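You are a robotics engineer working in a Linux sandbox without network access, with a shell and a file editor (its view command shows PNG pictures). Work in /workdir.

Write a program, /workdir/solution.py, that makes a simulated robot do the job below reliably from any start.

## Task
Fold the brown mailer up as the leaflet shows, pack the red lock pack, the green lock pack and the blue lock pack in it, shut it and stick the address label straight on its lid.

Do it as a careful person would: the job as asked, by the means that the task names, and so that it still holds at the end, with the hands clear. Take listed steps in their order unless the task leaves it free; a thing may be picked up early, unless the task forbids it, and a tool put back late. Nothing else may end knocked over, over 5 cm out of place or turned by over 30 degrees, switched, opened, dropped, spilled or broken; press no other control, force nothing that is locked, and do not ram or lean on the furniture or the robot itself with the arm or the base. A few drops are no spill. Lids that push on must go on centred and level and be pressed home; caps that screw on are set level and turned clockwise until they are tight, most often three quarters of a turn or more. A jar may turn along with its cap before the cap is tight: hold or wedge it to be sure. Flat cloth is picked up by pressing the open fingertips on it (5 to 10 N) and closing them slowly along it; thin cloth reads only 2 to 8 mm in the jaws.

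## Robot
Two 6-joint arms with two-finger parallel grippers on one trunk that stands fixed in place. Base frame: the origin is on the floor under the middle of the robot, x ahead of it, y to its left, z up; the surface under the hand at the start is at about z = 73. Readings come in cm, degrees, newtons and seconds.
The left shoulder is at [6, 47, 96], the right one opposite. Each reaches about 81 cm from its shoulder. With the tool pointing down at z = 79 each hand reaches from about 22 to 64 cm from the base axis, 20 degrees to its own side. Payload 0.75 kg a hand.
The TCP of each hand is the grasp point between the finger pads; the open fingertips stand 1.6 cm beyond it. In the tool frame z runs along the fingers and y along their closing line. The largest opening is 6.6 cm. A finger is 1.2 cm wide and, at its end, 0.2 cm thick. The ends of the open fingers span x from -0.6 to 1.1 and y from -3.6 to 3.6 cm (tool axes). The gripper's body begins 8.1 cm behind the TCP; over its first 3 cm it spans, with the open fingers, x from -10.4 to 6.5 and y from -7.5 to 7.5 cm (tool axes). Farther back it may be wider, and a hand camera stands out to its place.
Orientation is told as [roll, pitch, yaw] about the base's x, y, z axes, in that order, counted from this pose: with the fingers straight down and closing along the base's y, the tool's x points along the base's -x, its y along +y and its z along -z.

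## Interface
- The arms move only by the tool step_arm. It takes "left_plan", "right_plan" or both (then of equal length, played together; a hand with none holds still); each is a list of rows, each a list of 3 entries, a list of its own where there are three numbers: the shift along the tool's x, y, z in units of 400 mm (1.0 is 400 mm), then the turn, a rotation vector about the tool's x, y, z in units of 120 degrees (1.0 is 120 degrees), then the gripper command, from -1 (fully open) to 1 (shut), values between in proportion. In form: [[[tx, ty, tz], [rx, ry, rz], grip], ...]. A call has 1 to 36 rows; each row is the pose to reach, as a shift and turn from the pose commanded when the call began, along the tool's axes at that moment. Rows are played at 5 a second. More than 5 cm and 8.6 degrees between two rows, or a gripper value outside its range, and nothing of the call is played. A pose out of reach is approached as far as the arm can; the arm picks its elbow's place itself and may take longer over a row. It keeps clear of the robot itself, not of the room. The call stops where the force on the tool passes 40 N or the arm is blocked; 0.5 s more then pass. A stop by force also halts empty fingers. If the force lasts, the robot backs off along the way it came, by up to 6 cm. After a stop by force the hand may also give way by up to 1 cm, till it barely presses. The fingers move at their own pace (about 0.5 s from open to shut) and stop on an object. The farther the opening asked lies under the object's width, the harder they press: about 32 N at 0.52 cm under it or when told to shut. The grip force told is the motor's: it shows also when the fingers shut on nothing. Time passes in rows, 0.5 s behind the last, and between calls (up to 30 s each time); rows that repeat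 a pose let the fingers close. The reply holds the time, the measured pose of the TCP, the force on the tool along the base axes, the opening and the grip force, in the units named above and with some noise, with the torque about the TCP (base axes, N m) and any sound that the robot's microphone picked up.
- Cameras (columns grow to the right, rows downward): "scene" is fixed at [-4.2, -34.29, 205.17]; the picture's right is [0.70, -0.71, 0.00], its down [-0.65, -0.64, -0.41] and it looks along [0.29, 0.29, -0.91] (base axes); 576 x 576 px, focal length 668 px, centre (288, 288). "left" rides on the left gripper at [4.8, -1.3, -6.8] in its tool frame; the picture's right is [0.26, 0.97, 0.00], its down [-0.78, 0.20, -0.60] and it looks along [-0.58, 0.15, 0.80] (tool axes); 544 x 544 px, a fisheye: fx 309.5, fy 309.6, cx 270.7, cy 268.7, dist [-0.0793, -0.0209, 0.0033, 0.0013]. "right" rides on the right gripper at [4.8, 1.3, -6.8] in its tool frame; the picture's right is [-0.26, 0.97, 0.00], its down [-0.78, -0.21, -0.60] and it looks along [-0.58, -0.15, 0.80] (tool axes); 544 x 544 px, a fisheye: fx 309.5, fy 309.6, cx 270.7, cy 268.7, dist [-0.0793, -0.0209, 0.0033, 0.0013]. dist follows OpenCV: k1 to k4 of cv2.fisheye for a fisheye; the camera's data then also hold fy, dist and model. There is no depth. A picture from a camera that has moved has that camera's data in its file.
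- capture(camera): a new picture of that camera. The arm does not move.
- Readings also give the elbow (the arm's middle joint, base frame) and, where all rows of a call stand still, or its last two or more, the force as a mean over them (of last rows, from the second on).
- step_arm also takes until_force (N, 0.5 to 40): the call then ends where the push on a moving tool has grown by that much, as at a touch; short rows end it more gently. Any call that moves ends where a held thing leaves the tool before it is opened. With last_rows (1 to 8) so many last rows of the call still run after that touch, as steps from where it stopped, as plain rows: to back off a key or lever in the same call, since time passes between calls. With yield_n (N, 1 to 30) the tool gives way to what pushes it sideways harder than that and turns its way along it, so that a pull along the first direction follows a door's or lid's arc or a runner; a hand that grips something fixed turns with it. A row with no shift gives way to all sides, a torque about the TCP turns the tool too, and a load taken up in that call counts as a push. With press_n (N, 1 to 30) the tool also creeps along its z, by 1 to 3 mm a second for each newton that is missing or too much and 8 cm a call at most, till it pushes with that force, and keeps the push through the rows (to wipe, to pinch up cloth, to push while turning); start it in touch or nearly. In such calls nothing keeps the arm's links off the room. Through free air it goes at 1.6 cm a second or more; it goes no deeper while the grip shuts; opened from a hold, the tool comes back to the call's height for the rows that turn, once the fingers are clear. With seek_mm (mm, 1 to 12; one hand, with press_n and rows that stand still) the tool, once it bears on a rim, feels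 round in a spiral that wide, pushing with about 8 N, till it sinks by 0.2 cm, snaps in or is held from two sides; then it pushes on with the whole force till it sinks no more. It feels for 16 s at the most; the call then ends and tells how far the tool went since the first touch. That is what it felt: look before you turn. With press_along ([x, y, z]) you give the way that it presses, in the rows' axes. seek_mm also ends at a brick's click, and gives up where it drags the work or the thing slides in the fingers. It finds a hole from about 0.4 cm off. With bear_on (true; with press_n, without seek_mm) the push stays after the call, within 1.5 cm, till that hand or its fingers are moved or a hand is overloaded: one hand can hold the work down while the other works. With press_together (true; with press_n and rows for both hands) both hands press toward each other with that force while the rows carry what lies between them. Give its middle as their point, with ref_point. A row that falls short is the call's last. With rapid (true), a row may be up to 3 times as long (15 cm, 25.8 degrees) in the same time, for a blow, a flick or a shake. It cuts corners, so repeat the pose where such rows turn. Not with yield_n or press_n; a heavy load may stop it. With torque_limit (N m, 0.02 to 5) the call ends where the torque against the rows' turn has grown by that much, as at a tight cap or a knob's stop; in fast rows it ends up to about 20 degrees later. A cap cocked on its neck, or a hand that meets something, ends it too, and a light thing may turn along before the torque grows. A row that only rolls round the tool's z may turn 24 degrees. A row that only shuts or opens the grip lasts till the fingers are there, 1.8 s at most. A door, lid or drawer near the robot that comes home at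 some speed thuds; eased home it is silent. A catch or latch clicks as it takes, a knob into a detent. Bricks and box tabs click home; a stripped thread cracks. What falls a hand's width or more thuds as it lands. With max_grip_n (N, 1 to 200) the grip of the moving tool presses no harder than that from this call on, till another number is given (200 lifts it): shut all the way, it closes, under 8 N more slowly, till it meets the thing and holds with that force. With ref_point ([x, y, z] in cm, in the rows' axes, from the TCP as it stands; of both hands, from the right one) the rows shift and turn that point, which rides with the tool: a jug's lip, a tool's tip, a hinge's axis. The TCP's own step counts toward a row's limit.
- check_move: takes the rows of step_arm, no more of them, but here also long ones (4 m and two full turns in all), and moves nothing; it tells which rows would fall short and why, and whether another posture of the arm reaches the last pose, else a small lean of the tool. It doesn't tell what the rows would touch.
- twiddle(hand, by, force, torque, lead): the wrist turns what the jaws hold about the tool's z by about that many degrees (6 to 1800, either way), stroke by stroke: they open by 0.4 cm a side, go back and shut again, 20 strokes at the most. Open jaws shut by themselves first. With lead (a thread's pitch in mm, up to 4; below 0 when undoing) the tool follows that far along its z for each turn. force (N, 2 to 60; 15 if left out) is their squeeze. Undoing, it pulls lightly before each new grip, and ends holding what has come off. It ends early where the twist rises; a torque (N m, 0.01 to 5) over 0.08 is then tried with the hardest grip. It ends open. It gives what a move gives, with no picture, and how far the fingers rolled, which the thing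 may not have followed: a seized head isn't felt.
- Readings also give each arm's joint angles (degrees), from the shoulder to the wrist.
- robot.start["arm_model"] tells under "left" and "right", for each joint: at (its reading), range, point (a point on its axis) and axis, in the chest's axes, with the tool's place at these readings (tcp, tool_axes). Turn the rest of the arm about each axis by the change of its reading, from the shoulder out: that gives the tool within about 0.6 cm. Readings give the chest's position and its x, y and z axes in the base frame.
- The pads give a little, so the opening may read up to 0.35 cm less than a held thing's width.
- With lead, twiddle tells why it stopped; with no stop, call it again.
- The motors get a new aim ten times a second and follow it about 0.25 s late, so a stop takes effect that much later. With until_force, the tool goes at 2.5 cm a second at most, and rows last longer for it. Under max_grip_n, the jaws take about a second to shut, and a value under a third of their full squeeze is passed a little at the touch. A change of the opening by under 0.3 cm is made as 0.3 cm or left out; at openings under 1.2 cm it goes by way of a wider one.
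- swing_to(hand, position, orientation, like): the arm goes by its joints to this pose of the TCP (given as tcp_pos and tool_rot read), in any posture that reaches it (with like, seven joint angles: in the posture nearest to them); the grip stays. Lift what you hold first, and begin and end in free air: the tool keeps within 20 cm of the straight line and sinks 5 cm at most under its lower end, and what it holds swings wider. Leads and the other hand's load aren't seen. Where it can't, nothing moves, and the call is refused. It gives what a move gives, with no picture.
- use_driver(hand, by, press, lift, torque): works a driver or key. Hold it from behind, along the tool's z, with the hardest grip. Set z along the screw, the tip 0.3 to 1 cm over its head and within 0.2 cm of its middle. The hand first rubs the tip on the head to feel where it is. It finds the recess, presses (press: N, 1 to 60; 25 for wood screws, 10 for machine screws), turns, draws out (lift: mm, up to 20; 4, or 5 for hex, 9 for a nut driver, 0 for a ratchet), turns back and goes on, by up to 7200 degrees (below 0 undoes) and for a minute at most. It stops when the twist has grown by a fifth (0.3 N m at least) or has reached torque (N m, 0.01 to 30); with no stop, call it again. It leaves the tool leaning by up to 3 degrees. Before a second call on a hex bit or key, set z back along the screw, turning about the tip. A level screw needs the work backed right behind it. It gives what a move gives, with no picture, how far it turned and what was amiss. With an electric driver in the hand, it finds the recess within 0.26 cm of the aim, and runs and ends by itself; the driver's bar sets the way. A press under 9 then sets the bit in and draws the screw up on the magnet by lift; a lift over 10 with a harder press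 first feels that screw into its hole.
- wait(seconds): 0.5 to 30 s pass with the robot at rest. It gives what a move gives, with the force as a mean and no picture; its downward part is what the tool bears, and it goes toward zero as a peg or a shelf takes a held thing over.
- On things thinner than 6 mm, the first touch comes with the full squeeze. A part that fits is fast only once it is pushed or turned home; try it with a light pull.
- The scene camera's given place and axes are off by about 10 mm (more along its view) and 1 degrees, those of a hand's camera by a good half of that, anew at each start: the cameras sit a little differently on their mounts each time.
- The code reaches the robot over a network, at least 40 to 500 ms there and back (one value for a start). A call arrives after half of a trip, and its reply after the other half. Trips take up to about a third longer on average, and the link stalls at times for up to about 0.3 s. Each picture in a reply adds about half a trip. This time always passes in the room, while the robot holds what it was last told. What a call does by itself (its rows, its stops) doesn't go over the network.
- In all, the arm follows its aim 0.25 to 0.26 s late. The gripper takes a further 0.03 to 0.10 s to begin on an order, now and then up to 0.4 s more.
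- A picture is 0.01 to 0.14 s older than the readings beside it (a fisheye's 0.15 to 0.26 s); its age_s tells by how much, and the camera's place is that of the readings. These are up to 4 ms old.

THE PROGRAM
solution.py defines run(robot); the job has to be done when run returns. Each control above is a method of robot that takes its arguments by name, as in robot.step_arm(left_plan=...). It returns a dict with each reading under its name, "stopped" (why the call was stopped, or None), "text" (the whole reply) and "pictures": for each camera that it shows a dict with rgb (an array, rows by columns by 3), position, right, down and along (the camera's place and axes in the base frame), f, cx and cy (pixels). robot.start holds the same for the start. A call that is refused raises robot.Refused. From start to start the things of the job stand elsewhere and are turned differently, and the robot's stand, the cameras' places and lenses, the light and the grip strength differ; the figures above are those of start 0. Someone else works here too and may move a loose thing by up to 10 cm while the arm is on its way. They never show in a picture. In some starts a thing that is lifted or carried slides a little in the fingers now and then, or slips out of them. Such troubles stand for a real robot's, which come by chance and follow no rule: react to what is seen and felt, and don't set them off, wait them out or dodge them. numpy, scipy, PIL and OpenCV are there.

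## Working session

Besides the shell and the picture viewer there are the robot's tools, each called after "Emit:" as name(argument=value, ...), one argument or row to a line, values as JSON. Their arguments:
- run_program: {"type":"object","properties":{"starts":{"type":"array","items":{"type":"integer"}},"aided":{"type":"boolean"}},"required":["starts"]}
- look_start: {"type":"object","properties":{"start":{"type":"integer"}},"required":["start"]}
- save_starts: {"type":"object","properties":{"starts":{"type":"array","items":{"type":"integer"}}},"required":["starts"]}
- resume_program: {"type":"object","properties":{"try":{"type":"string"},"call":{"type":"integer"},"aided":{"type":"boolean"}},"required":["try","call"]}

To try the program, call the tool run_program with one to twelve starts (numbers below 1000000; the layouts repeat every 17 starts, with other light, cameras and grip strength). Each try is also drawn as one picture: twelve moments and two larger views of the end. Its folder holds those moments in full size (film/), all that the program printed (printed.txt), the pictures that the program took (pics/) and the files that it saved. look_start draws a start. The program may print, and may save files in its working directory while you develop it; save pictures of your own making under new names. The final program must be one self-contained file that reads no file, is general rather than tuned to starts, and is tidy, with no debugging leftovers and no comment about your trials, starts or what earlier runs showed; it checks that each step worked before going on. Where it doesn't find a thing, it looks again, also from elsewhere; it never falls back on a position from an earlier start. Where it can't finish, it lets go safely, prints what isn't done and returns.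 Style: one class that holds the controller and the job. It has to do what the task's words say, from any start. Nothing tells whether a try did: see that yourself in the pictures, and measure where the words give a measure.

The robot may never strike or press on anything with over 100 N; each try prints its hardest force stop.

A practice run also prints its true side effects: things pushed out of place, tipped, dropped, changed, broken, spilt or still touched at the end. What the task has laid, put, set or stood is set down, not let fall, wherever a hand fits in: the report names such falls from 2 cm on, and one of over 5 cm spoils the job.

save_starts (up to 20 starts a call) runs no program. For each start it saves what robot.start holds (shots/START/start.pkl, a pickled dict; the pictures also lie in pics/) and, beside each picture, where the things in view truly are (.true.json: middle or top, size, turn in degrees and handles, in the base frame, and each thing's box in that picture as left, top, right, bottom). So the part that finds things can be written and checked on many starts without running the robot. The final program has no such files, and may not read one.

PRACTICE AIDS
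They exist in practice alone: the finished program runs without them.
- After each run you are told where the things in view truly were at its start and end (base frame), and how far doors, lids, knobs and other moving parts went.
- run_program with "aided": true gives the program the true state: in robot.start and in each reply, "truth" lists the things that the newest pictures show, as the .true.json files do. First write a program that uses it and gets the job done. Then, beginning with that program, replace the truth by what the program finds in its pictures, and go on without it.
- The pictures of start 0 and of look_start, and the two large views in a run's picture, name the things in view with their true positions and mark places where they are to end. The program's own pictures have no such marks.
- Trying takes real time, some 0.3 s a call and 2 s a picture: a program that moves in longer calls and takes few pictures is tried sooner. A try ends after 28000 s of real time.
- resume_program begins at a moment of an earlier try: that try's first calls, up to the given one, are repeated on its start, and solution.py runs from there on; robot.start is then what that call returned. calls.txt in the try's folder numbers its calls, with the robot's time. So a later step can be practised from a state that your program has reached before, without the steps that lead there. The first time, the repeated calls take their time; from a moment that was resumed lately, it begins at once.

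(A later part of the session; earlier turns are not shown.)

```bash
cd /workdir && ls && wc -l src/* exp/* lib/* && cat src/00_head.py src/10_motion.py
```

```text
__pycache__
exp
lib
mk.sh
o.sh
pics
runs
shots
solution.py
src
start0
states
tmp
    118 src/00_head.py
    186 src/10_motion.py
    286 src/20_vision.py
     20 exp/common.py
     12 exp/e1.py
      6 exp/e2.py
     10 exp/e3.py
      8 exp/e4.py
      0 lib/__pycache__
    114 lib/base.py
     24 lib/cam.py
     80 lib/dev.py
     50 lib/fit0.py
    590 lib/job.py
     26 lib/view.py
   1530 totalwc: lib/__pycache__: Is a directory
```

```bash
cd /workdir && cat src/20_vision.py
```

```text
    # ------------------------------------------------------------------ pictures

    @staticmethod
    def camera_pose(shot):
        axes = np.stack([shot['right'], shot['down'], shot['along']], 1)
        return frame(Rotation.from_matrix(axes).as_matrix(), shot['position'])

    def picture(self, hand):
        return self.develop(hand, self.robot.capture(camera=hand)['pictures'][hand])

    def develop(self, hand, shot):
        """A view: the picture, its camera's true pose, its colours and what the hands may hide."""
        joints = self.joints(hand, self.camera_pose(shot) @ inverse(self.mount[hand]))
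        view = dict(hand=hand, joints=joints, lens=np.array(shot['dist']), rgb=shot['rgb'],
                    focus=np.array([shot['f'], shot['fy']]), centre=np.array([shot['cx'], shot['cy']]))
        self.place_camera(view)
        smooth = np.log(gaussian_filter(shot['rgb'].astype(np.float32), (0.8, 0.8, 0)) + 4)
        view['light'] = smooth.mean(-1)
        view['hidden'] = self.hidden_by_hands(view)
        tint = np.stack([smooth[..., 0] - smooth[..., 2], smooth[..., 0] - smooth[..., 1]], -1)
        if hand not in self.grey:
            self.grey[hand] = self.table_tint(view, tint)
        warm, red = np.moveaxis(tint - self.grey[hand], -1, 0)
        view['warm'], view['red'] = warm, red
        view['card'] = (np.clip((warm - 0.08) / 0.24, 0, 1) * np.clip((0.62 * warm + 0.14 - red) / 0.08, 0, 1)
                        * np.clip((view['light'] - 2.9) / 0.3, 0, 1))
        return view

    def place_camera(self, view):
        hand = view['hand']
        view['pose'] = self.forward(hand, view['joints'] + self.offset[hand]) @ self.mount[hand] @ self.mount_error[hand]

    def table_tint(self, view, tint):
        """The colour cast of this camera, from the greyer part of what lies on the table."""
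        spots = np.array([[x, y, TABLE] for x in range(20, 60) for y in range(-30, 30)])
        pixels = self.project(view, spots)
        clear = (self.sample(view['hidden'], pixels, 1) < 0.5) & (self.sample(view['light'], pixels) > 4.2)
        tints = np.stack([self.sample(tint[..., k], pixels[clear]) for k in range(2)], 1)
        return np.median(tints[tints[:, 0] < np.percentile(tints[:, 0], 10) + 0.15], axis=0)

    @staticmethod
    def project(view, points, pose=None):
        seen = carry(inverse(view['pose'] if pose is None else pose), points)
        radius = np.hypot(seen[..., 0], seen[..., 1]) + 1e-9
        angle = np.arctan2(radius, seen[..., 2])
        near = np.minimum(angle, 1.3)
        bent = near * np.polyval(np.r_[view['lens'][::-1], 1], near * near) + angle - near
        return view['centre'] + view['focus'] * seen[..., :2] * (bent / radius)[..., None]

    @staticmethod
    def rays(view, pixels):
        """Directions in the base frame along which these pixels look."""
        flat = (np.asarray(pixels, float) - view['centre']) / view['focus']
        bent = np.linalg.norm(flat, axis=-1, keepdims=True) + 1e-9
        angles = np.linspace(0, 1.3, 200)
        angle = np.interp(bent, angles * np.polyval(np.r_[view['lens'][::-1], 1], angles ** 2), angles)
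        return np.concatenate([flat / bent * np.sin(angle), np.cos(angle)], -1) @ view['pose'][:3, :3].T

    @staticmethod
    def sample(image, pixels, beyond=0.0):
        return map_coordinates(image, [pixels[..., 1], pixels[..., 0]], order=1, cval=beyond)

    @staticmethod
    def hand_blocks(width, body=True):
        """The corners of the convex blocks that make up a hand, in its tool frame."""
        def block(*levels):
            return np.array([[x, y, z] for xs, ys, z in levels for x in xs for y in ys])

        blocks = []
        for s in (1, -1):
            tip = ((-0.3, 0.8), s * (width / 2 + np.array([0, 0.2])), 1.6)
            root = ((-2.7, 2.7), s * (width / 2 + np.array([0.4, 2.8])), -5.3)
            slide = ((-2.7, 2.7), s * (width / 2 + np.array([-1.0, 3.6])), -7.8)
            blocks += [block(tip, root), block(root, slide)]
        if body:
            blocks += [block(((-2.5, 2), (-7.6, 7.6), -7.8), ((-2.5, 2), (-7.6, 7.6), -10.6)),
                       block(((2, 6.6), (-3, 3), -6.8), ((2, 6.6), (-3, 3), -10.5)),
                       block(((-11.8, -2), (-2.4, 2.4), -9.2), ((-11.8, -2), (-2.4, 2.4), -14.3)),
                       block(((-3.5, 3.5), (-3.5, 3.5), -10.6), ((-3.5, 3.5), (-3.5, 3.5), -24))]
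        return blocks

    def hidden_by_hands(self, view):
        """A mask of what the hands or the robot's platform may cover, and of the picture's dark rim."""
        hand, mask = view['hand'], np.zeros(view['rgb'].shape[:2], np.uint8)
        own = view['pose'] @ inverse(self.mount[hand] @ self.mount_error[hand])
        blocks = [carry(own, block) for block in self.hand_blocks(self.now[hand + '_width'], body=False)]
        blocks += [carry(self.tool(OTHER[hand]), block) for block in self.hand_blocks(self.now[OTHER[hand] + '_width'])]
        blocks += [np.array([[x, y + dy, z] for x in (8, 18) for dy in (0, 10) for z in (77.5, 83.7)])
                   for y in range(-50, 50, 10)]
        shares = np.linspace(0, 1, 7)[:, None, None, None]
        for block in blocks:
            points = (block[:, None] * shares + block[None] * (1 - shares)).reshape(-1, 3)
            ahead = unit(carry(inverse(view['pose']), points))[:, 2] > 0.25
            if ahead.sum() > 2:
                cv2.fillConvexPoly(mask, cv2.convexHull(self.project(view, points[ahead]).astype(np.int32)), 1)
        rows, columns = np.indices(mask.shape)
        mask[np.hypot(columns - view['centre'][0], rows - view['centre'][1]) > 292] = 1
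        return cv2.dilate(mask, np.ones((13, 13), np.uint8)).astype(np.float32)

    # ------------------------------------------------------------------ the mailer in pictures

    def prepare_blank(self):
        """A map of which panel lies where on the flat blank, and sample points along all outlines."""
        self.panel_map = np.full((1280, 1280), -1, np.int16)
        rim = []
        for index, (_, _, _, outline) in enumerate(PANELS.values()):
            outline = np.array(outline, float)
            cv2.fillPoly(self.panel_map, [np.round((outline[:, ::-1] + 32) * 20).astype(np.int32)], index)
            for a, b in zip(outline, np.roll(outline, -1, 0)):
                length = np.linalg.norm(b - a)
                if length > 1.2:
                    rim += [[index, *(a + (b - a) * share / length), CARD / 2, *(b - a) / length, 0]
                            for share in np.linspace(0.4, length - 0.4, int(length / 0.55))]
        rim = np.array(rim)
        self.rim_panel, self.rim_point, self.rim_along = rim[:, 0].astype(int), rim[:, 1:4], rim[:, 4:]

    @staticmethod
    def panel_poses(box, fold):
        """For each panel, the pose that takes the flat blank's coordinates to where it is."""
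        poses = {'base': box}
        for name, (parent, crease, (x, y), _) in list(PANELS.items())[1:]:
            pivot, cross = np.array([x * crease, y * crease, CARD / 2]), np.array([[0, 0, -x], [0, 0, -y], [x, y, 0]])
            rotation = np.eye(3) + sin(fold[name]) * cross + (1 - cos(fold[name])) * cross @ cross
            poses[name] = poses[parent] @ frame(rotation, pivot - rotation @ pivot)
        return np.array(list(poses.values()))

    def first_hit(self, poses, eye, directions):
        """For each ray, the index of the nearest panel that it meets (-1 for none) and how far off that is."""
        hit, depth = np.full(len(directions), -1), np.full(len(directions), np.inf)
        for index, pose in enumerate(poses):
            start, along = (eye - pose[:3, 3]) @ pose[:3, :3], directions @ pose[:3, :3]
            reach = (CARD / 2 - start[2]) / (along[:, 2] + 1e-9)
            cells = np.clip((start[:2] + reach[:, None] * along[:, :2] + 32) * 20 + 0.5, 0, 1279).astype(int)
            met = (self.panel_map[cells[:, 0], cells[:, 1]] == index) & (reach > 0) & (reach < depth)
            hit[met], depth[met] = index, reach[met]
        return hit, depth

    @staticmethod
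    def placed(poses, panels, points):
        return np.einsum('nij,nj->ni', poses[panels, :3, :3], points) + poses[panels, :3, 3]

    def contour(self, view, poses):
        """The card's visible edges: panel, point on the blank, pixel, outward normal, and whether free of card behind."""
        eye, panels = view['pose'][:3, 3], self.rim_panel
        points = self.placed(poses, panels, self.rim_point)
        along = np.einsum('nij,nj->ni', poses[panels, :3, :3], self.rim_along)
        sight = unit(points - eye)
        across = unit(np.cross(along, sight))
        (one, near), (two, far) = (self.first_hit(poses, eye, unit(sight + s * 0.013 * across)) for s in (1, -1))
        flip = one == panels
        across[flip] *= -1
        beyond, gap = np.where(flip, two, one), np.where(flip, far, near) - np.linalg.norm(points - eye, axis=1)
        normals = poses[:, :3, 2]
        flush = (beyond >= 0) & (np.abs((normals[panels] * normals[beyond]).sum(1)) > 0.93) & (np.abs(gap) < 1.0)
        keep = ((one == panels) != (two == panels)) & ~flush & (gap > -0.8)
        flat = self.rim_point + np.sign((normals[panels] * across).sum(1))[:, None] * [0, 0, CARD / 2]
        points = self.placed(poses, panels, flat)
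        pixels = self.project(view, points)
        tangent = unit(self.project(view, points + 0.05 * along) - pixels)
        normal = tangent[:, ::-1] * [1, -1]
        normal *= np.sign(((self.project(view, points + 0.05 * across) - pixels) * normal).sum(1))[:, None]
        keep &= self.sample(view['hidden'], pixels, 1) < 0.5
        return panels[keep], flat[keep], pixels[keep], normal[keep], beyond[keep] < 0

    def match_edges(self, view, poses, reach):
        """Where the picture shows each predicted edge, searched along its normal."""
        panels, flat, pixels, normal, free = self.contour(view, poses)
        steps = np.arange(-reach - 4, reach + 4.1, 0.5)
        line = pixels[:, None] + steps[:, None] * normal[:, None]
        card, light = self.sample(view['card'], line), self.sample(view['light'], line)
        covered = self.sample(view['hidden'], line, 1) > 0.5
        outline = 0.5 * (card[:, :-16] - card[:, 16:]) * 0.5 + 0.4 * (card[:, 4:-12] - card[:, 12:-4])
        outline += 0.35 * (card[:, 6:-10] - card[:, 10:-6])
        inner = np.minimum(np.abs(light[:, 6:-10] - light[:, 10:-6]) * 4, 1) * np.minimum(card[:, 2:-14], card[:, 14:-2])
        score = np.where(free[:, None], outline, inner) * ~covered[:, 8:-8]
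        best = (score * (1 - 0.4 * (steps[8:-8] / reach) ** 2)).argmax(1)
        found = score[np.arange(len(best)), best] > np.where(free, 0.4, 0.25)
        return dict(panels=panels, flat=flat, normal=normal, free=free, found=found,
                    pixels=pixels + steps[8:-8][best][:, None] * normal)

    def track(self, views, box, fold, loose=None, box_spread=3.0, camera_spread=(0.3, 0.08), reaches=(16, 10, 6, 4, 3)):
        """Fit the box's place, the loose creases (name: spread) and a small error of each camera to the edges.

        Gives the box, the creases, the cameras' poses and the last matches, with how far off each is.
        """
        loose = loose or {}
        spread = np.r_[box_spread * np.array([1, 1, 4]), list(loose.values()),
                       np.tile(np.repeat(camera_spread, 3), len(views))]

        def unpack(x):
            x = x * spread
            angles = {**fold, **{name: fold[name] + change for name, change in zip(loose, x[3:])}}
            errors = x[3 + len(loose):].reshape(-1, 6)
            cameras = [view['pose'] @ frame(turn(e[:3]), e[3:]) for view, e in zip(views, errors)]
            return box @ frame(turn([0, 0, x[2]]), [x[0], x[1], 0]), angles, cameras

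        def misses(x):
            place, angles, cameras = unpack(x)
            poses = self.panel_poses(place, angles)
            return np.concatenate([((self.project(view, self.placed(poses, m['panels'], m['flat']), camera)
                                     - m['pixels']) * m['normal']).sum(1)
                                   for view, camera, m in zip(views, cameras, matches)])

        x = np.zeros(len(spread))
        for reach in reaches:
            place, angles, cameras = unpack(x)
            poses = self.panel_poses(place, angles)
            matches = [self.match_edges({**view, 'pose': camera}, poses, reach) for view, camera in zip(views, cameras)]
            edges = {key: np.concatenate([m[key] for m in matches]) for key in ('panels', 'free', 'found')}
            miss = misses(x)
            slope = np.stack([(misses(x + 1e-3 * step) - miss) * 1e3 for step in np.eye(len(x))], 1)
            scale, step = max(1.0, reach / 4), np.zeros(len(x))
            for _ in range(8):
                weight = edges['found'] * np.where(edges['free'], 1, 0.4) / (1 + ((miss + slope @ step) / scale) ** 2)
                weighted = slope.T * weight / (3 * scale) ** 2
                step = -np.linalg.solve(weighted @ slope + np.eye(len(x)), weighted @ miss + x)
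            x = x + step
        edges['miss'] = np.abs(misses(x))
        edges['good'] = edges['found'] & (edges['miss'] < 2)
        return (*unpack(x), edges)

    def search(self, views, fold, around, span, turns, grain):
        """The place of the box, within a span of a guess, that best covers the brown in the views."""
        poses, probes = self.panel_poses(around, fold), []
        for view in views:
            panels, flat, pixels, normal, free = self.contour({**view, 'hidden': 0 * view['hidden']}, poses)
            take = np.flatnonzero(free)[::max(1, free.sum() // 70)]
            points = self.placed(poses, panels[take], flat[take])
            depth = np.linalg.norm(points - view['pose'][:3, 3], axis=1, keepdims=True)
            outward = unit(self.rays(view, pixels[take] + 2 * normal[take]) - self.rays(view, pixels[take]))
            inside, outside = (carry(inverse(around), points + s * outward * (0.6 * grain + 0.01 * depth)) for s in (-1, 1))
            evidence = np.where(view['hidden'] > 0.5, 0, 2 * view['card'] - 1)
            probes.append((view, gaussian_filter(evidence, 2), inside, outside))
        steps = np.arange(-span, span + 0.01, grain)
        shifts = np.array([[x, y, 0] for x in steps for y in steps])
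        best, most = around, -np.inf
        for yaw in turns:
            turned, score = around @ frame(turn([0, 0, yaw])), 0
            for view, evidence, inside, outside in probes:
                card, clear = (self.sample(evidence, self.project(view, carry(turned, points) + shifts[:, None]))
                               for points in (inside, outside))
                score = score + (card + np.minimum(card, -clear)).sum(1)
            if score.max() > most:
                best, most = frame(None, shifts[score.argmax()]) @ turned, score.max()
        return best

    # ------------------------------------------------------------------ calibration

    def calibrate(self):
        """Find the flat blank, and from views of it the joints' offsets and the cameras' seats."""
        stations = (([33, 17, 92], [0, 10, 0]), ([31, 14, 85], [0, 0, -45]), ([32, 13, 85], [32, 0, 0]),
                    ([33, 17, 85], [0, -25, 90]), ([31, 18, 85], [0, 0, 75]))
        views = []
        for point, angles in stations:
            self.move(**{hand: self.tip(hand, np.subtract(point, TABLE * UP), angles, OPEN, place=on_table(0, 0, 0))
                         for hand in SIDE}, pace=4.0, rest=2)
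            views += [self.picture(hand) for hand in SIDE]
        return self.adjust(views)

    def adjust(self, views):
        self.box = self.search(views[:2], self.fold, on_table(28, 0, 5), 18, range(-48, 49, 6), 2.0)
        sightings = []
        for view in views:
            start = self.search([view], self.fold, self.box, 3, range(-9, 10, 3), 0.75)
            _, _, (camera,), edges = self.track([view], start, self.fold, box_spread=1e-3, camera_spread=(3, 1),
                                                reaches=(24, 20, 14, 9, 6, 4, 3))
            if edges['good'].sum() > max(40, 0.4 * len(edges['good'])):
                sightings.append((view, inverse(start) @ camera))
        spread = np.tile([1, 1, 1, 2.5, 1.5, 1.5, 0.5, 0.5, 0.5, 0.35, 0.35, 0.35], 2)

        def misses(x):
            self.box, found = on_table(*x[:3]), []
            for hand, values in zip(SIDE, x[3:].reshape(2, 12)):
                self.offset[hand], self.mount_error[hand] = values[:6], frame(turn(values[6:9]), values[9:])
            for view, seen in sightings:
                self.place_camera(view)
                error = view['pose'] @ inverse(self.box @ seen)
                below = np.r_[view['pose'][:2, 3] + 6 * view['pose'][:2, 2], TABLE]
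                found += [*(carry(error, below) - below) / 0.1, *turn_of(error[:3, :3]) / 0.4]
            return np.r_[found, x[3:] / spread]

        fit = least_squares(misses, np.r_[self.box[:2, 3], heading(self.box), np.zeros(24)], loss='soft_l1')
        errors = np.linalg.norm(misses(fit.x)[:-24].reshape(-1, 6), axis=1)
        return all(sum(view['hand'] == hand and error < 5 for (view, _), error in zip(sightings, errors)) >= 4
                   for hand in SIDE)
```

```bash
cd /workdir && cat lib/dev.py exp/common.py mk.sh o.sh lib/view.py; cat exp/e3.py
```

```text
"""Practice harness: logging, truth, resuming."""
import pickle, glob, copy, builtins, time, traceback, numpy as np
from scipy.spatial.transform import Rotation
np.set_printoptions(precision=2,suppress=True,linewidth=200)
def say(*a):
    with open('out.txt','a') as f: builtins.print(*a,file=f)
SKIP=('trace','robot','now','panel_map','rim_panel','rim_point','rim_along','log','marks')
SHORT={'front wall':'front','back wall':'back','tuck flap':'tuck','lid wing':'wing','outer wall':'outer','wall top':'top','inner wall':'inner'}
def short(n):
    n=n.replace('brown mailer ','')
    for k,v in SHORT.items(): n=n.replace(k,v)
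    return n
class Proxy:
    def __init__(s,r): s.r=r; s.start=r.start; s.Refused=r.Refused; s.calls=0; s.last=None; s.job=None
    def __getattr__(s,k):
        f=getattr(s.r,k)
        def g(**kw):
            o=f(**kw); s.calls+=1; s.last=o
            if 'clock' in o: s.reading=o
            for t in o.get('truth') or []: s.job.truth[short(t['name'])]=t
            if k!='capture':
                extra=[l[:170] for l in o['text'].split('\n') if l.strip() and not l.startswith(('clock','left_','right_','chest','left joints','right joints','stops so'))]
                if extra and k!='check_move': say(f'   !{s.calls} [{o.get("clock")}]',*extra)
            return o
        return g
def harness(Job,G):
    class Dev(Job):
        def __init__(s,robot):
            p=Proxy(robot); p.job=s; s.truth={}; s.log=[]; s.trace=[]; s.marks=[]; s.stage=None; s.verbose=False
            if robot.start.get('clock',0)>0:
                s.robot=p; s.now=robot.start; s.prepare_blank(); key=s.key(); best=None
                for f in sorted(glob.glob('/workdir/runs/*/marks.pkl')):
                    for k,calls,st in pickle.load(open(f,'rb')):
                        d=np.abs(k-key).max()
                        if best is None or d<=best[0]+1e-9: best=(d,calls,st,f)
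                s.__dict__.update(best[2]); p.calls=best[1]; say('resumed',round(best[0],2),best[3][14:-10],s.stage)
            else: super().__init__(p)
            for t in robot.start.get('truth') or []: s.truth[short(t['name'])]=t
        def play(s,rows,**kw):
            if s.verbose:
                cmd={}
                for h in rows[0]:
                    q=s.joints(h); cmd[h]=[]
                    for r in rows: q=s.solve(h,r[h][0],q); cmd[h].append(q)
            ok=super().play(rows,**kw)
            if s.verbose: s.trace.append(dict(ok=ok,cmd=cmd,q={h:s.joints(h) for h in cmd},aim=dict(s.aim),sag=dict(s.sag),slack=dict(s.slack),F={h:s.now[h+'_contact_force']+s.now[h+'_torque'] for h in cmd}))
            return ok
        def key(s): return np.r_[s.now['clock'],s.now['left_tcp_pos'],s.now['right_tcp_pos'],s.now['left_tool_rot'],s.now['right_tool_rot']]
        def mark(s,name):
            if 'clock' not in (s.robot.last or {'clock':0}): s.now=s.robot.wait(seconds=0.5)
            s.stage=name; say(f'== {name} @{s.robot.calls} t={s.now["clock"]}')
            s.marks.append((s.key(),s.robot.calls,copy.deepcopy({k:v for k,v in s.__dict__.items() if k not in SKIP})))
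            pickle.dump(s.marks,open('marks.pkl','wb'))
        def picture(s,hand,tag=''):
            o=s.robot.capture(camera=hand); shot=o['pictures'][hand]
            s.log.append(dict(cam=hand,tag=tag or s.stage,pic=shot,truth=o.get('truth'),now={k:v for k,v in s.now.items() if k not in('pictures','truth','arm_model','text')},
                state=copy.deepcopy({k:v for k,v in s.__dict__.items() if k not in SKIP})))
            return s.develop(hand,shot) if hand!='scene' else None
        def peek(s,*cams,tag=''):
            fresh={}
            for c in cams:
                s.picture(c,tag); fresh.update({short(t['name']):t for t in s.log[-1]['truth'] or []})
            b=s.truth['brown mailer']
            say(f'  pic{len(s.log)-1} {tag}:',', '.join(f"{k.replace('right ','R').replace('left ','L')} {t['now']:.0f}" for k,t in fresh.items() if 'now' in t and (abs(t['now'])>0.5)),'| box',*b['centre'],b['yaw']+90,'tilt',b['tilt'])
        def true_box(s):
            b=s.truth['brown mailer']; s.box=G['on_table'](*b['centre'][:2],b['yaw']+90)
        def where(s,h,finger=0,tag=''):
            d=s.tool(h)[:3,3]-s.aimed(h)[:3,3]
            say(f'  {tag} {h[0]} tip',s.tip_at(h,finger).round(2),'miss',d.round(2),'F',np.round(s.now[h+'_contact_force']),'w',s.now[h+'_width'])
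        def finish(s):
            pickle.dump(s.log,open('log.pkl','wb')); pickle.dump(s.trace,open('trace.pkl','wb')); say(f'end @{s.robot.calls} t={s.now["clock"]}')
    return Dev
def launch(Job,G,robot,script):
    j=harness(Job,G)(robot)
    try: script(j)
    except Exception: say(traceback.format_exc()[-1500:])
    finally: j.finish()
def offline(Job,e):
    """A job object in the state of a logged picture."""
    j=Job.__new__(Job); j.prepare_blank(); j.__dict__.update(copy.deepcopy(e['state'])); j.now=e['now']; return j
P0=on_table(0,0,0)
def park(j,*hands):
    j.move(**{h:j.tip(h,[33,20,19],[0,10,0],OPEN,place=P0) for h in hands or SIDE},pace=4,rest=1)
def look(j,hands=('left','right'),loose=None,tag='',span=4):
    V=[j.picture(h,tag) for h in hands]
    start=j.search(V,j.fold,j.box,span,range(-2*span,2*span+1,4),1.0) if span else j.box
    j.box,j.fold,_,e=j.track(V,start,j.fold,loose)
    b=j.truth['brown mailer']
    say(f'  look{len(j.log)-1}',j.box[:2,3],round(heading(j.box),1),'true',b['centre'][:2],b['yaw']+90,'good',e['good'].sum(),len(e['good']),{k:(round(j.fold[k]),j.truth.get(k,{}).get('now')) for k in loose or {}})
def hold(j,h,pt,an=(0,-20,90),width=OPEN,above=5,depth=0.8):
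    j.move(**{h:[j.tip(h,[*pt,above],an,width),j.tip(h,[*pt,1.2],an,width)]})
    j.move(**{h:j.tip(h,[pt[0],pt[1]+0.5*depth*sin(-an[1])/0.4,CARD-depth],an,width)},pace=1,touching=True); j.where(h,tag='hold')
def drag(j,pt,goal,an=(0,0,0),depth=0.5,above=5):
    start=j.box
    j.move(**{h:[j.tip(h,[*pt,z],an) for z in (above,1.2)] for h in SIDE})
    j.move(**{h:[j.tip(h,[*pt,CARD-depth],an,place=between(start,goal,t)) for t in (0,0.33,0.67,1)] for h in SIDE},pace=1,touching=True); j.box=goal
    for h in SIDE: j.where(h,tag='dragged')
    j.move(**{h:j.shifted(h,[0,0,above]) for h in SIDE},touching=True)
def rise(j,h,dz=4):
    j.move(**{h:j.shifted(h,[0,0,dz])},touching=True)
#!/bin/bash
# mk.sh exp.py : build a practice solution from src/ and an experiment script
cd /workdir; cat src/[0-8]*.py > lib/job.py
if [ -n "$1" ]; then { cat lib/job.py; echo; echo "import sys; sys.path.insert(0,'/workdir/lib')"; echo "from dev import launch, say"; cat exp/common.py "$1"; echo "def run(robot): launch(MailerJob,globals(),robot,script)"; } > solution.py; python3 -m py_compile solution.py; fi
#!/bin/bash
d=$(ls -d /workdir/runs/* | tail -1); cat $d/out.txt; tail -n 8 $d/printed.txt
import pickle,sys,glob,numpy as np,cv2
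from PIL import Image, ImageDraw
def rundir(n=None):
    return sorted(glob.glob('/workdir/runs/*'))[-1] if n is None else glob.glob(f'/workdir/runs/{int(n):03d}_*')[0]
def log(n=None): return pickle.load(open(rundir(n)+'/log.pkl','rb'))
def sheet(ims,cols=4,size=None,names=None,out='/workdir/tmp/a.png'):
    size=size or 1600//cols
    t=[]
    for i,im in enumerate(ims):
        sc=size/max(im.shape[:2])
        a=cv2.resize(np.ascontiguousarray(im),None,fx=sc,fy=sc,interpolation=cv2.INTER_AREA if sc<1 else cv2.INTER_CUBIC)
        c=np.zeros((size if im.shape[0]>=im.shape[1] else a.shape[0],size,3),np.uint8); c[:min(size,a.shape[0]),:min(size,a.shape[1])]=a[:size,:size]
        cv2.putText(c,str(names[i] if names else i),(3,14),0,0.5,(255,255,0),1); t.append(c)
    H=max(x.shape[0] for x in t); t=[np.pad(x,((0,H-x.shape[0]),(0,0),(0,0))) for x in t]
    while len(t)%cols: t.append(np.zeros_like(t[0]))
    Image.fromarray(np.vstack([np.hstack(t[i:i+cols]) for i in range(0,len(t),cols)])).save(out)
def up(e,gamma=1):
    im=e['pic']['rgb']; im=im if e['cam']=='scene' else im[::-1,::-1]
    return im if gamma==1 else (255*(im/255.)**gamma).astype(np.uint8)
if __name__=='__main__':
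    a=sys.argv[1:]
    L=log(None if not a or a[0]=='-' else a[0])
    idx=eval(a[1]) if len(a)>1 else range(len(L))
    cols=int(a[2]) if len(a)>2 else 4
    size=int(a[3]) if len(a)>3 else None
    sheet([up(L[i],0.75) for i in idx],cols,size,names=[f"{i} {L[i]['cam']} {L[i]['tag']}" for i in idx])
def script(j):
    h='right'
    def P(a,r,Y=10.2,dz=0,an=(15,0,70)): return j.tip(h,[5.9+r*cos(a),Y+0.36*(r-16.4),r*sin(a)+dz],an,OPEN,-1)
    j.go(right=[P(0,17.3,dz=6),P(0,17.3,dz=1.2)]); j.where(h,-1,'above')
    j.move(right=P(0,17.3,dz=-0.25),pace=0.7,touching=True); j.where(h,-1,'planted')
    j.move(right=P(0,14.8,dz=-0.25),pace=0.5,touching=True); j.where(h,-1,'pushed'); j.peek('right',tag='pushed')
    j.move(right=P(0,14.8,dz=0.1),pace=0.1,touching=True); j.where(h,-1,'eased'); j.peek('right',tag='eased')
    for a in (2,5,15,30,45,60):
        j.move(right=P(a,15),pace=0.3 if a<6 else 1,touching=True); j.where(h,-1,a); j.peek('right',tag=a)
    j.move(right=P(55,20),pace=1,touching=True); j.peek('right','left',tag='off')
```

```bash
cd /workdir && cat src/00_head.py src/10_motion.py
```

```text
"""Fold the brown mailer, pack the three lock packs, shut it and label it.

Lengths are in cm and angles in degrees. A pose is a 4 x 4 matrix. The box frame lies
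on the table under the middle of the mailer's base, with X toward the lid and Y to the
left. Hand poses in it are written for either hand alike, with Y toward that hand's side.
"""
import cv2
import numpy as np
from scipy.ndimage import gaussian_filter, map_coordinates
from scipy.optimize import least_squares
from scipy.spatial.transform import Rotation

SIDE = {'left': 1, 'right': -1}
OTHER = {'left': 'right', 'right': 'left'}
TABLE = 73.0
CARD = 0.3
OPEN = 6.6
JOINTS = [0, 1, 3, 4, 5, 6]
PLAY = np.array([0.14, 0.76, 0.48, 0.15, 0.2, 0.13])  # how far friction lets each joint trail
DOWN = np.diag([-1.0, 1.0, -1.0])
UP = np.array([0.0, 0.0, 1.0])


def turn(vector):
    return Rotation.from_rotvec(np.array(vector, float), degrees=True).as_matrix()


def turn_of(rotation):
    return Rotation.from_matrix(rotation).as_rotvec(degrees=True)


def tool_axes(angles):
    return Rotation.from_euler('xyz', angles, degrees=True).as_matrix() @ DOWN


def frame(rotation=None, origin=(0, 0, 0)):
    pose = np.eye(4)
    if rotation is not None:
        pose[:3, :3] = rotation
    pose[:3, 3] = origin
    return pose


def on_table(x, y, yaw):
    return frame(turn([0, 0, yaw]), [x, y, TABLE])


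def heading(pose):
    return np.degrees(np.arctan2(pose[1, 0], pose[0, 0]))


def inverse(pose):
    return frame(pose[:3, :3].T, -pose[:3, :3].T @ pose[:3, 3])


def carry(pose, points):
    return np.asarray(points, float) @ pose[:3, :3].T + pose[:3, 3]


def unit(vectors):
    vectors = np.asarray(vectors, float)
    return vectors / (np.linalg.norm(vectors, axis=-1, keepdims=True) + 1e-12)


def between(a, b, share):
    swing = turn(share * turn_of(a[:3, :3].T @ b[:3, :3]))
    return frame(a[:3, :3] @ swing, a[:3, 3] + share * (b[:3, 3] - a[:3, 3]))


def apart(a, b):
    """Distance and angle between two poses."""
    return np.linalg.norm(a[:3, 3] - b[:3, 3]), np.linalg.norm(turn_of(a[:3, :3].T @ b[:3, :3]))


def sin(angle):
    return np.sin(np.radians(angle))


def cos(angle):
    return np.cos(np.radians(angle))


def blank_panels():
    """The flat blank. Each panel: parent, crease's distance, outward direction, outline."""
    def both(half):
        return half + [(x, -y) for x, y in half[::-1]]

    ear = [(6.3, 9), (6.3, 14.2), (6.6, 14.45), (10.55, 14.45), (11.95, 12.1), (12.1, 9)]
    wing = [(12.5, 8.2), (13.1, 10), (14.2, 11.35), (15.6, 12.45), (17.5, 13.6), (21.1, 13.6), (23.05, 8.2)]
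    inner = [(-5.7, 16.3), (-5.5, 22.55), (-4.3, 22.55), (-4.1, 22.85), (-2.2, 22.85), (-1.9, 22.55)]
    inner += [(-x, y) for x, y in inner[::-1]]
    panels = {
        'base': (None, 0, (0, 0), both([(-5.9, 9.33), (5.9, 9.33)])),
        'front': ('base', 5.9, (-1, 0), both([(-11.0, 0.01), (-12.2, 1.3), (-12.2, 9), (-5.9, 9)])),
        'back': ('base', 5.9, (1, 0), both([(5.9, 9), (12.2, 9)])),
        'lid': ('back', 12.2, (1, 0), both([(12.2, 8.2), (23.7, 8.2)])),
        'tuck': ('lid', 23.7, (1, 0), both([(23.7, 7.75), (27.4, 7.75), (28.8, 7.2), (29.35, 5.8)])),
    }
    for side, s in SIDE.items():
        for name, parent, crease, outline in (
                ('front ear', 'front', 9.0, [(-x, y) for x, y in ear]),
                ('back ear', 'back', 9.0, ear),
                ('wing', 'lid', 8.2, wing),
                ('outer', 'base', 9.33, [(-6.05, 9.33), (-6.05, 15.64), (6.05, 15.64), (6.05, 9.33)]),
                ('top', f'{side} outer', 15.64, [(-6.05, 15.64), (-5.7, 16.3), (5.7, 16.3), (6.05, 15.64)]),
                ('inner', f'{side} top', 16.3, inner)):
            panels[f'{side} {name}'] = (parent, crease, (0, s), [(x, s * y) for x, y in outline])
    return panels


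PANELS = blank_panels()
NAMES = list(PANELS)


class Failed(Exception):
    """A step could not be done."""


class MailerJob:
    """Drives the two arms through the job and watches the work with the hand cameras."""

    def __init__(self, robot):
        self.robot = robot
        self.now = robot.start
        self.chain, self.mount, self.sent, self.aim, self.width = {}, {}, {}, {}, {}
        self.offset = {hand: np.zeros(6) for hand in SIDE}  # true joint angles less the read ones
        self.sag = {hand: 0.2 * np.eye(6)[1] for hand in SIDE}  # where the joints rest beside their command
        self.slack = {hand: np.zeros(6) for hand in SIDE}  # the side of its play each joint is driven on
        self.mount_error = {hand: frame() for hand in SIDE}
        self.grey = {}
        self.box = on_table(28, 0, 0)
        self.fold = dict.fromkeys(NAMES, 0.0)
        self.prepare_blank()
        for hand in SIDE:
            self.chain[hand] = self.read_chain(robot.start['arm_model'][hand])
            self.mount[hand] = inverse(self.read_pose(hand)) @ self.camera_pose(robot.start['pictures'][hand])
            self.width[hand] = OPEN
            self.sent[hand] = self.read_pose(hand)
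            self.aim[hand] = self.joints(hand)

    # ------------------------------------------------------------------ arms

    def read_chain(self, model):
        axes = unit(np.array(model['axis'])[JOINTS])
        chest = np.array(self.now['chest position'])
        tool = Rotation.from_matrix(np.array(model['tool_axes']).T).as_matrix()
        return dict(zero=np.array(model['at'])[JOINTS], limits=np.array(model['range'])[JOINTS],
                    points=np.array(model['point'])[JOINTS] + chest, axes=axes,
                    cross=np.array([np.cross(np.eye(3), axis) for axis in axes]),
                    tool=frame(tool, np.array(model['tcp']) + chest))

    def forward(self, hand, joints, jacobian=False):
        chain = self.chain[hand]
        rotation, origin, points, axes = np.eye(3), np.zeros(3), [], []
        for point, axis, cross, angle in zip(chain['points'], chain['axes'], chain['cross'], joints - chain['zero']):
            points.append(rotation @ point + origin)
            axes.append(rotation @ axis)
            step = np.eye(3) + sin(angle) * cross + (1 - cos(angle)) * cross @ cross
            origin = origin + rotation @ (point - step @ point)
            rotation = rotation @ step
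        pose = frame(rotation, origin) @ chain['tool']
        if not jacobian:
            return pose
        return pose, np.vstack([np.cross(axes, pose[:3, 3] - np.array(points)).T, np.transpose(axes)])

    def solve(self, hand, goal, joints):
        """Joint angles for a tool pose, as near to it as the arm gets."""
        limits = self.chain[hand]['limits']
        low = limits[:, 0] + self.offset[hand] + [2, 2, 10, 2, 2, 2]
        high = limits[:, 1] + self.offset[hand] - 1.5
        weight = np.array([1, 1, 1, 12, 12, 12])
        for _ in range(40):
            pose, jacobian = self.forward(hand, joints, True)
            miss = np.r_[goal[:3, 3] - pose[:3, 3], np.radians(turn_of(goal[:3, :3] @ pose[:3, :3].T))] * weight
            jacobian = jacobian * weight[:, None]
            pull = jacobian.T @ miss
            jacobian[:, ((joints <= low) & (pull < 0)) | ((joints >= high) & (pull > 0))] = 0
            step = np.degrees(np.linalg.solve(jacobian.T @ jacobian + 0.3 * np.eye(6), jacobian.T @ miss))
            joints = np.clip(joints + step * min(1, 15 / (np.abs(step).max() + 1e-9)), low, high)
            if np.abs(step).max() < 0.01:
                break
        return joints

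    def read_pose(self, hand):
        return frame(tool_axes(self.now[hand + '_tool_rot']), self.now[hand + '_tcp_pos'])

    def joints(self, hand, pose=None):
        """The joint angles as read, refined by the finer reading of the tool's pose."""
        goal = self.read_pose(hand) if pose is None else pose
        joints = np.array(self.now[hand + '_joint angles'])[JOINTS]
        weight = np.array([1, 1, 1, 20, 20, 20])
        for _ in range(4):
            pose, jacobian = self.forward(hand, joints, True)
            miss = np.r_[goal[:3, 3] - pose[:3, 3], np.radians(turn_of(goal[:3, :3] @ pose[:3, :3].T))] * weight
            jacobian = jacobian * weight[:, None]
            joints = joints + np.degrees(np.linalg.solve(jacobian.T @ jacobian + np.eye(6), jacobian.T @ miss))
        return joints

    def tool(self, hand):
        """Where the tool truly is."""
        return self.forward(hand, self.joints(hand) + self.offset[hand])

    def aimed(self, hand):
        """Where the tool was last meant to be."""
        return self.forward(hand, self.aim[hand] + self.offset[hand])

    def move(self, left=None, right=None, pace=3.0, touching=False, rest=0, **options):
        """Take the hands through their waypoints, each (pose, opening); False if that was cut short.

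        The joints are led by their friction's play. In free air the way starts from the
        measured pose, and what is missed at its end corrects the estimate of the sag.
        """
        ways = {hand: way if isinstance(way, list) else [way]
                for hand, way in (('left', left), ('right', right)) if way is not None}
        if not touching:
            self.aim.update({hand: self.joints(hand) for hand in ways})
        last = {hand: (self.aimed(hand), self.width[hand]) for hand in ways}
        rows = []
        for index in range(max(map(len, ways.values()))):
            goal = {hand: way[min(index, len(way) - 1)] for hand, way in ways.items()}
            gaps = np.array([apart(last[hand][0], goal[hand][0]) for hand in ways])
            count = max(1, int(np.ceil((gaps / [pace, min(7.0, 4 * pace)]).max() - 0.02)))
            for share in np.arange(1, count + 1) / count:
                rows.append({hand: (self.lead(hand, between(last[hand][0], goal[hand][0], share)),
                                    last[hand][1] + share * (goal[hand][1] - last[hand][1])) for hand in ways})
            last = goal
        done = self.play(rows + rows[-1:] * rest, **options)
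        for hand in ways:
            if not done:
                self.aim[hand] = self.joints(hand)
            elif not touching:
                miss = np.clip(self.joints(hand) - self.aim[hand], -1, 1)
                self.sag[hand] = np.clip(self.sag[hand] + 0.25 * miss * np.abs(self.slack[hand]), -2, 2)
        return done

    def lead(self, hand, pose):
        """The command that brings the tool from its last aim to this true pose."""
        joints = self.solve(hand, pose, self.aim[hand] + self.offset[hand]) - self.offset[hand]
        self.slack[hand] = np.clip(self.slack[hand] + (joints - self.aim[hand]) / 0.1, -1, 1)
        self.aim[hand] = joints
        lever = np.linalg.norm((pose[:3, 3] - 12 * pose[:3, 2] - self.chain[hand]['points'][1])[:2]) / 50
        shoulder = np.eye(6)[1] * (lever - 0.8)  # the shoulder sags and sticks more, the farther the arm reaches
        return self.forward(hand, joints - self.sag[hand] - shoulder + (PLAY + 0.55 * shoulder) * self.slack[hand])

    def play(self, rows, **options):
        """Send rows of {hand: (command, opening)}, split to the limits of step_arm."""
        last, steps = {hand: self.sent[hand] for hand in rows[0]}, []
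        for row in rows:
            gaps = np.array([apart(last[hand], row[hand][0]) for hand in row])
            count = max(1, int(np.ceil((gaps / [4.8, 8.4]).max())))
            steps += [{hand: (between(last[hand], pose, (k + 1) / count), width) for hand, (pose, width) in row.items()}
                      for k in range(count)]
            last = {hand: row[hand][0] for hand in row}
        for first in range(0, len(steps), 36):
            part, plans = steps[first:first + 36], {}
            for hand in last:
                shifts = [(inverse(self.sent[hand]) @ row[hand][0], row[hand][1]) for row in part]
                plans[hand + '_plan'] = [[(shift[:3, 3] / 40).tolist(), (turn_of(shift[:3, :3]) / 120).tolist(),
                                          float(np.clip(1 - 2 * width / OPEN, -1, 1))] for shift, width in shifts]
            self.now = self.robot.step_arm(**plans, **options)
            short = [hand for hand in last if self.now['stopped'] or f'{hand} hand out of reach' in self.now['text']]
            for hand in last:
                self.sent[hand] = self.read_pose(hand) if hand in short else part[-1][hand][0]
                self.width[hand] = part[-1][hand][1]
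            if short:
                return False
        return True

    def go(self, left=None, right=None, within=0.25, **options):
        """Move through free air, then take up what the hands still miss."""
        ways = {hand: way if isinstance(way, list) else [way]
                for hand, way in (('left', left), ('right', right)) if way is not None}
        done = self.move(**ways, **options)
        for _ in range(2):
            off = {hand: way[-1] for hand, way in ways.items() if apart(self.tool(hand), self.aimed(hand))[0] > within}
            if done and off:
                done = self.move(**off)
        return done

    def grip(self, hand, width, **options):
        self.play([{hand: (self.sent[hand], width)}] * 3, **options)

    def tip(self, hand, point, angles, width=0.0, finger=0, place=None):
        """The waypoint that puts a fingertip on a point of the box frame (Y toward this hand's side).

        The angles are the right hand's roll, pitch and yaw; the left hand mirrors them. Finger -1
        is the one on the hand's own side at no yaw, 1 the other, 0 the middle between them.
        """
        s = -SIDE[hand]
        rotation = tool_axes([s * angles[0], angles[1], s * angles[2]])
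        end = [0.25, s * finger * (width / 2 + 0.1), 1.6]
        pose = frame(rotation, np.array(point, float) * [1, -s, 1] - rotation @ end)
        return (self.box if place is None else place) @ pose, width

    def tip_at(self, hand, finger=0):
        """Where that fingertip is, in the same terms."""
        s = -SIDE[hand]
        end = [0.25, s * finger * (self.now[hand + '_width'] / 2 + 0.1), 1.6]
        return carry(inverse(self.box) @ self.tool(hand), end) * [1, -s, 1]

    def shifted(self, hand, shift, width=None):
        """The waypoint that lies this far, in base axes, from the last aim."""
        return frame(None, shift) @ self.aimed(hand), self.width[hand] if width is None else width
```

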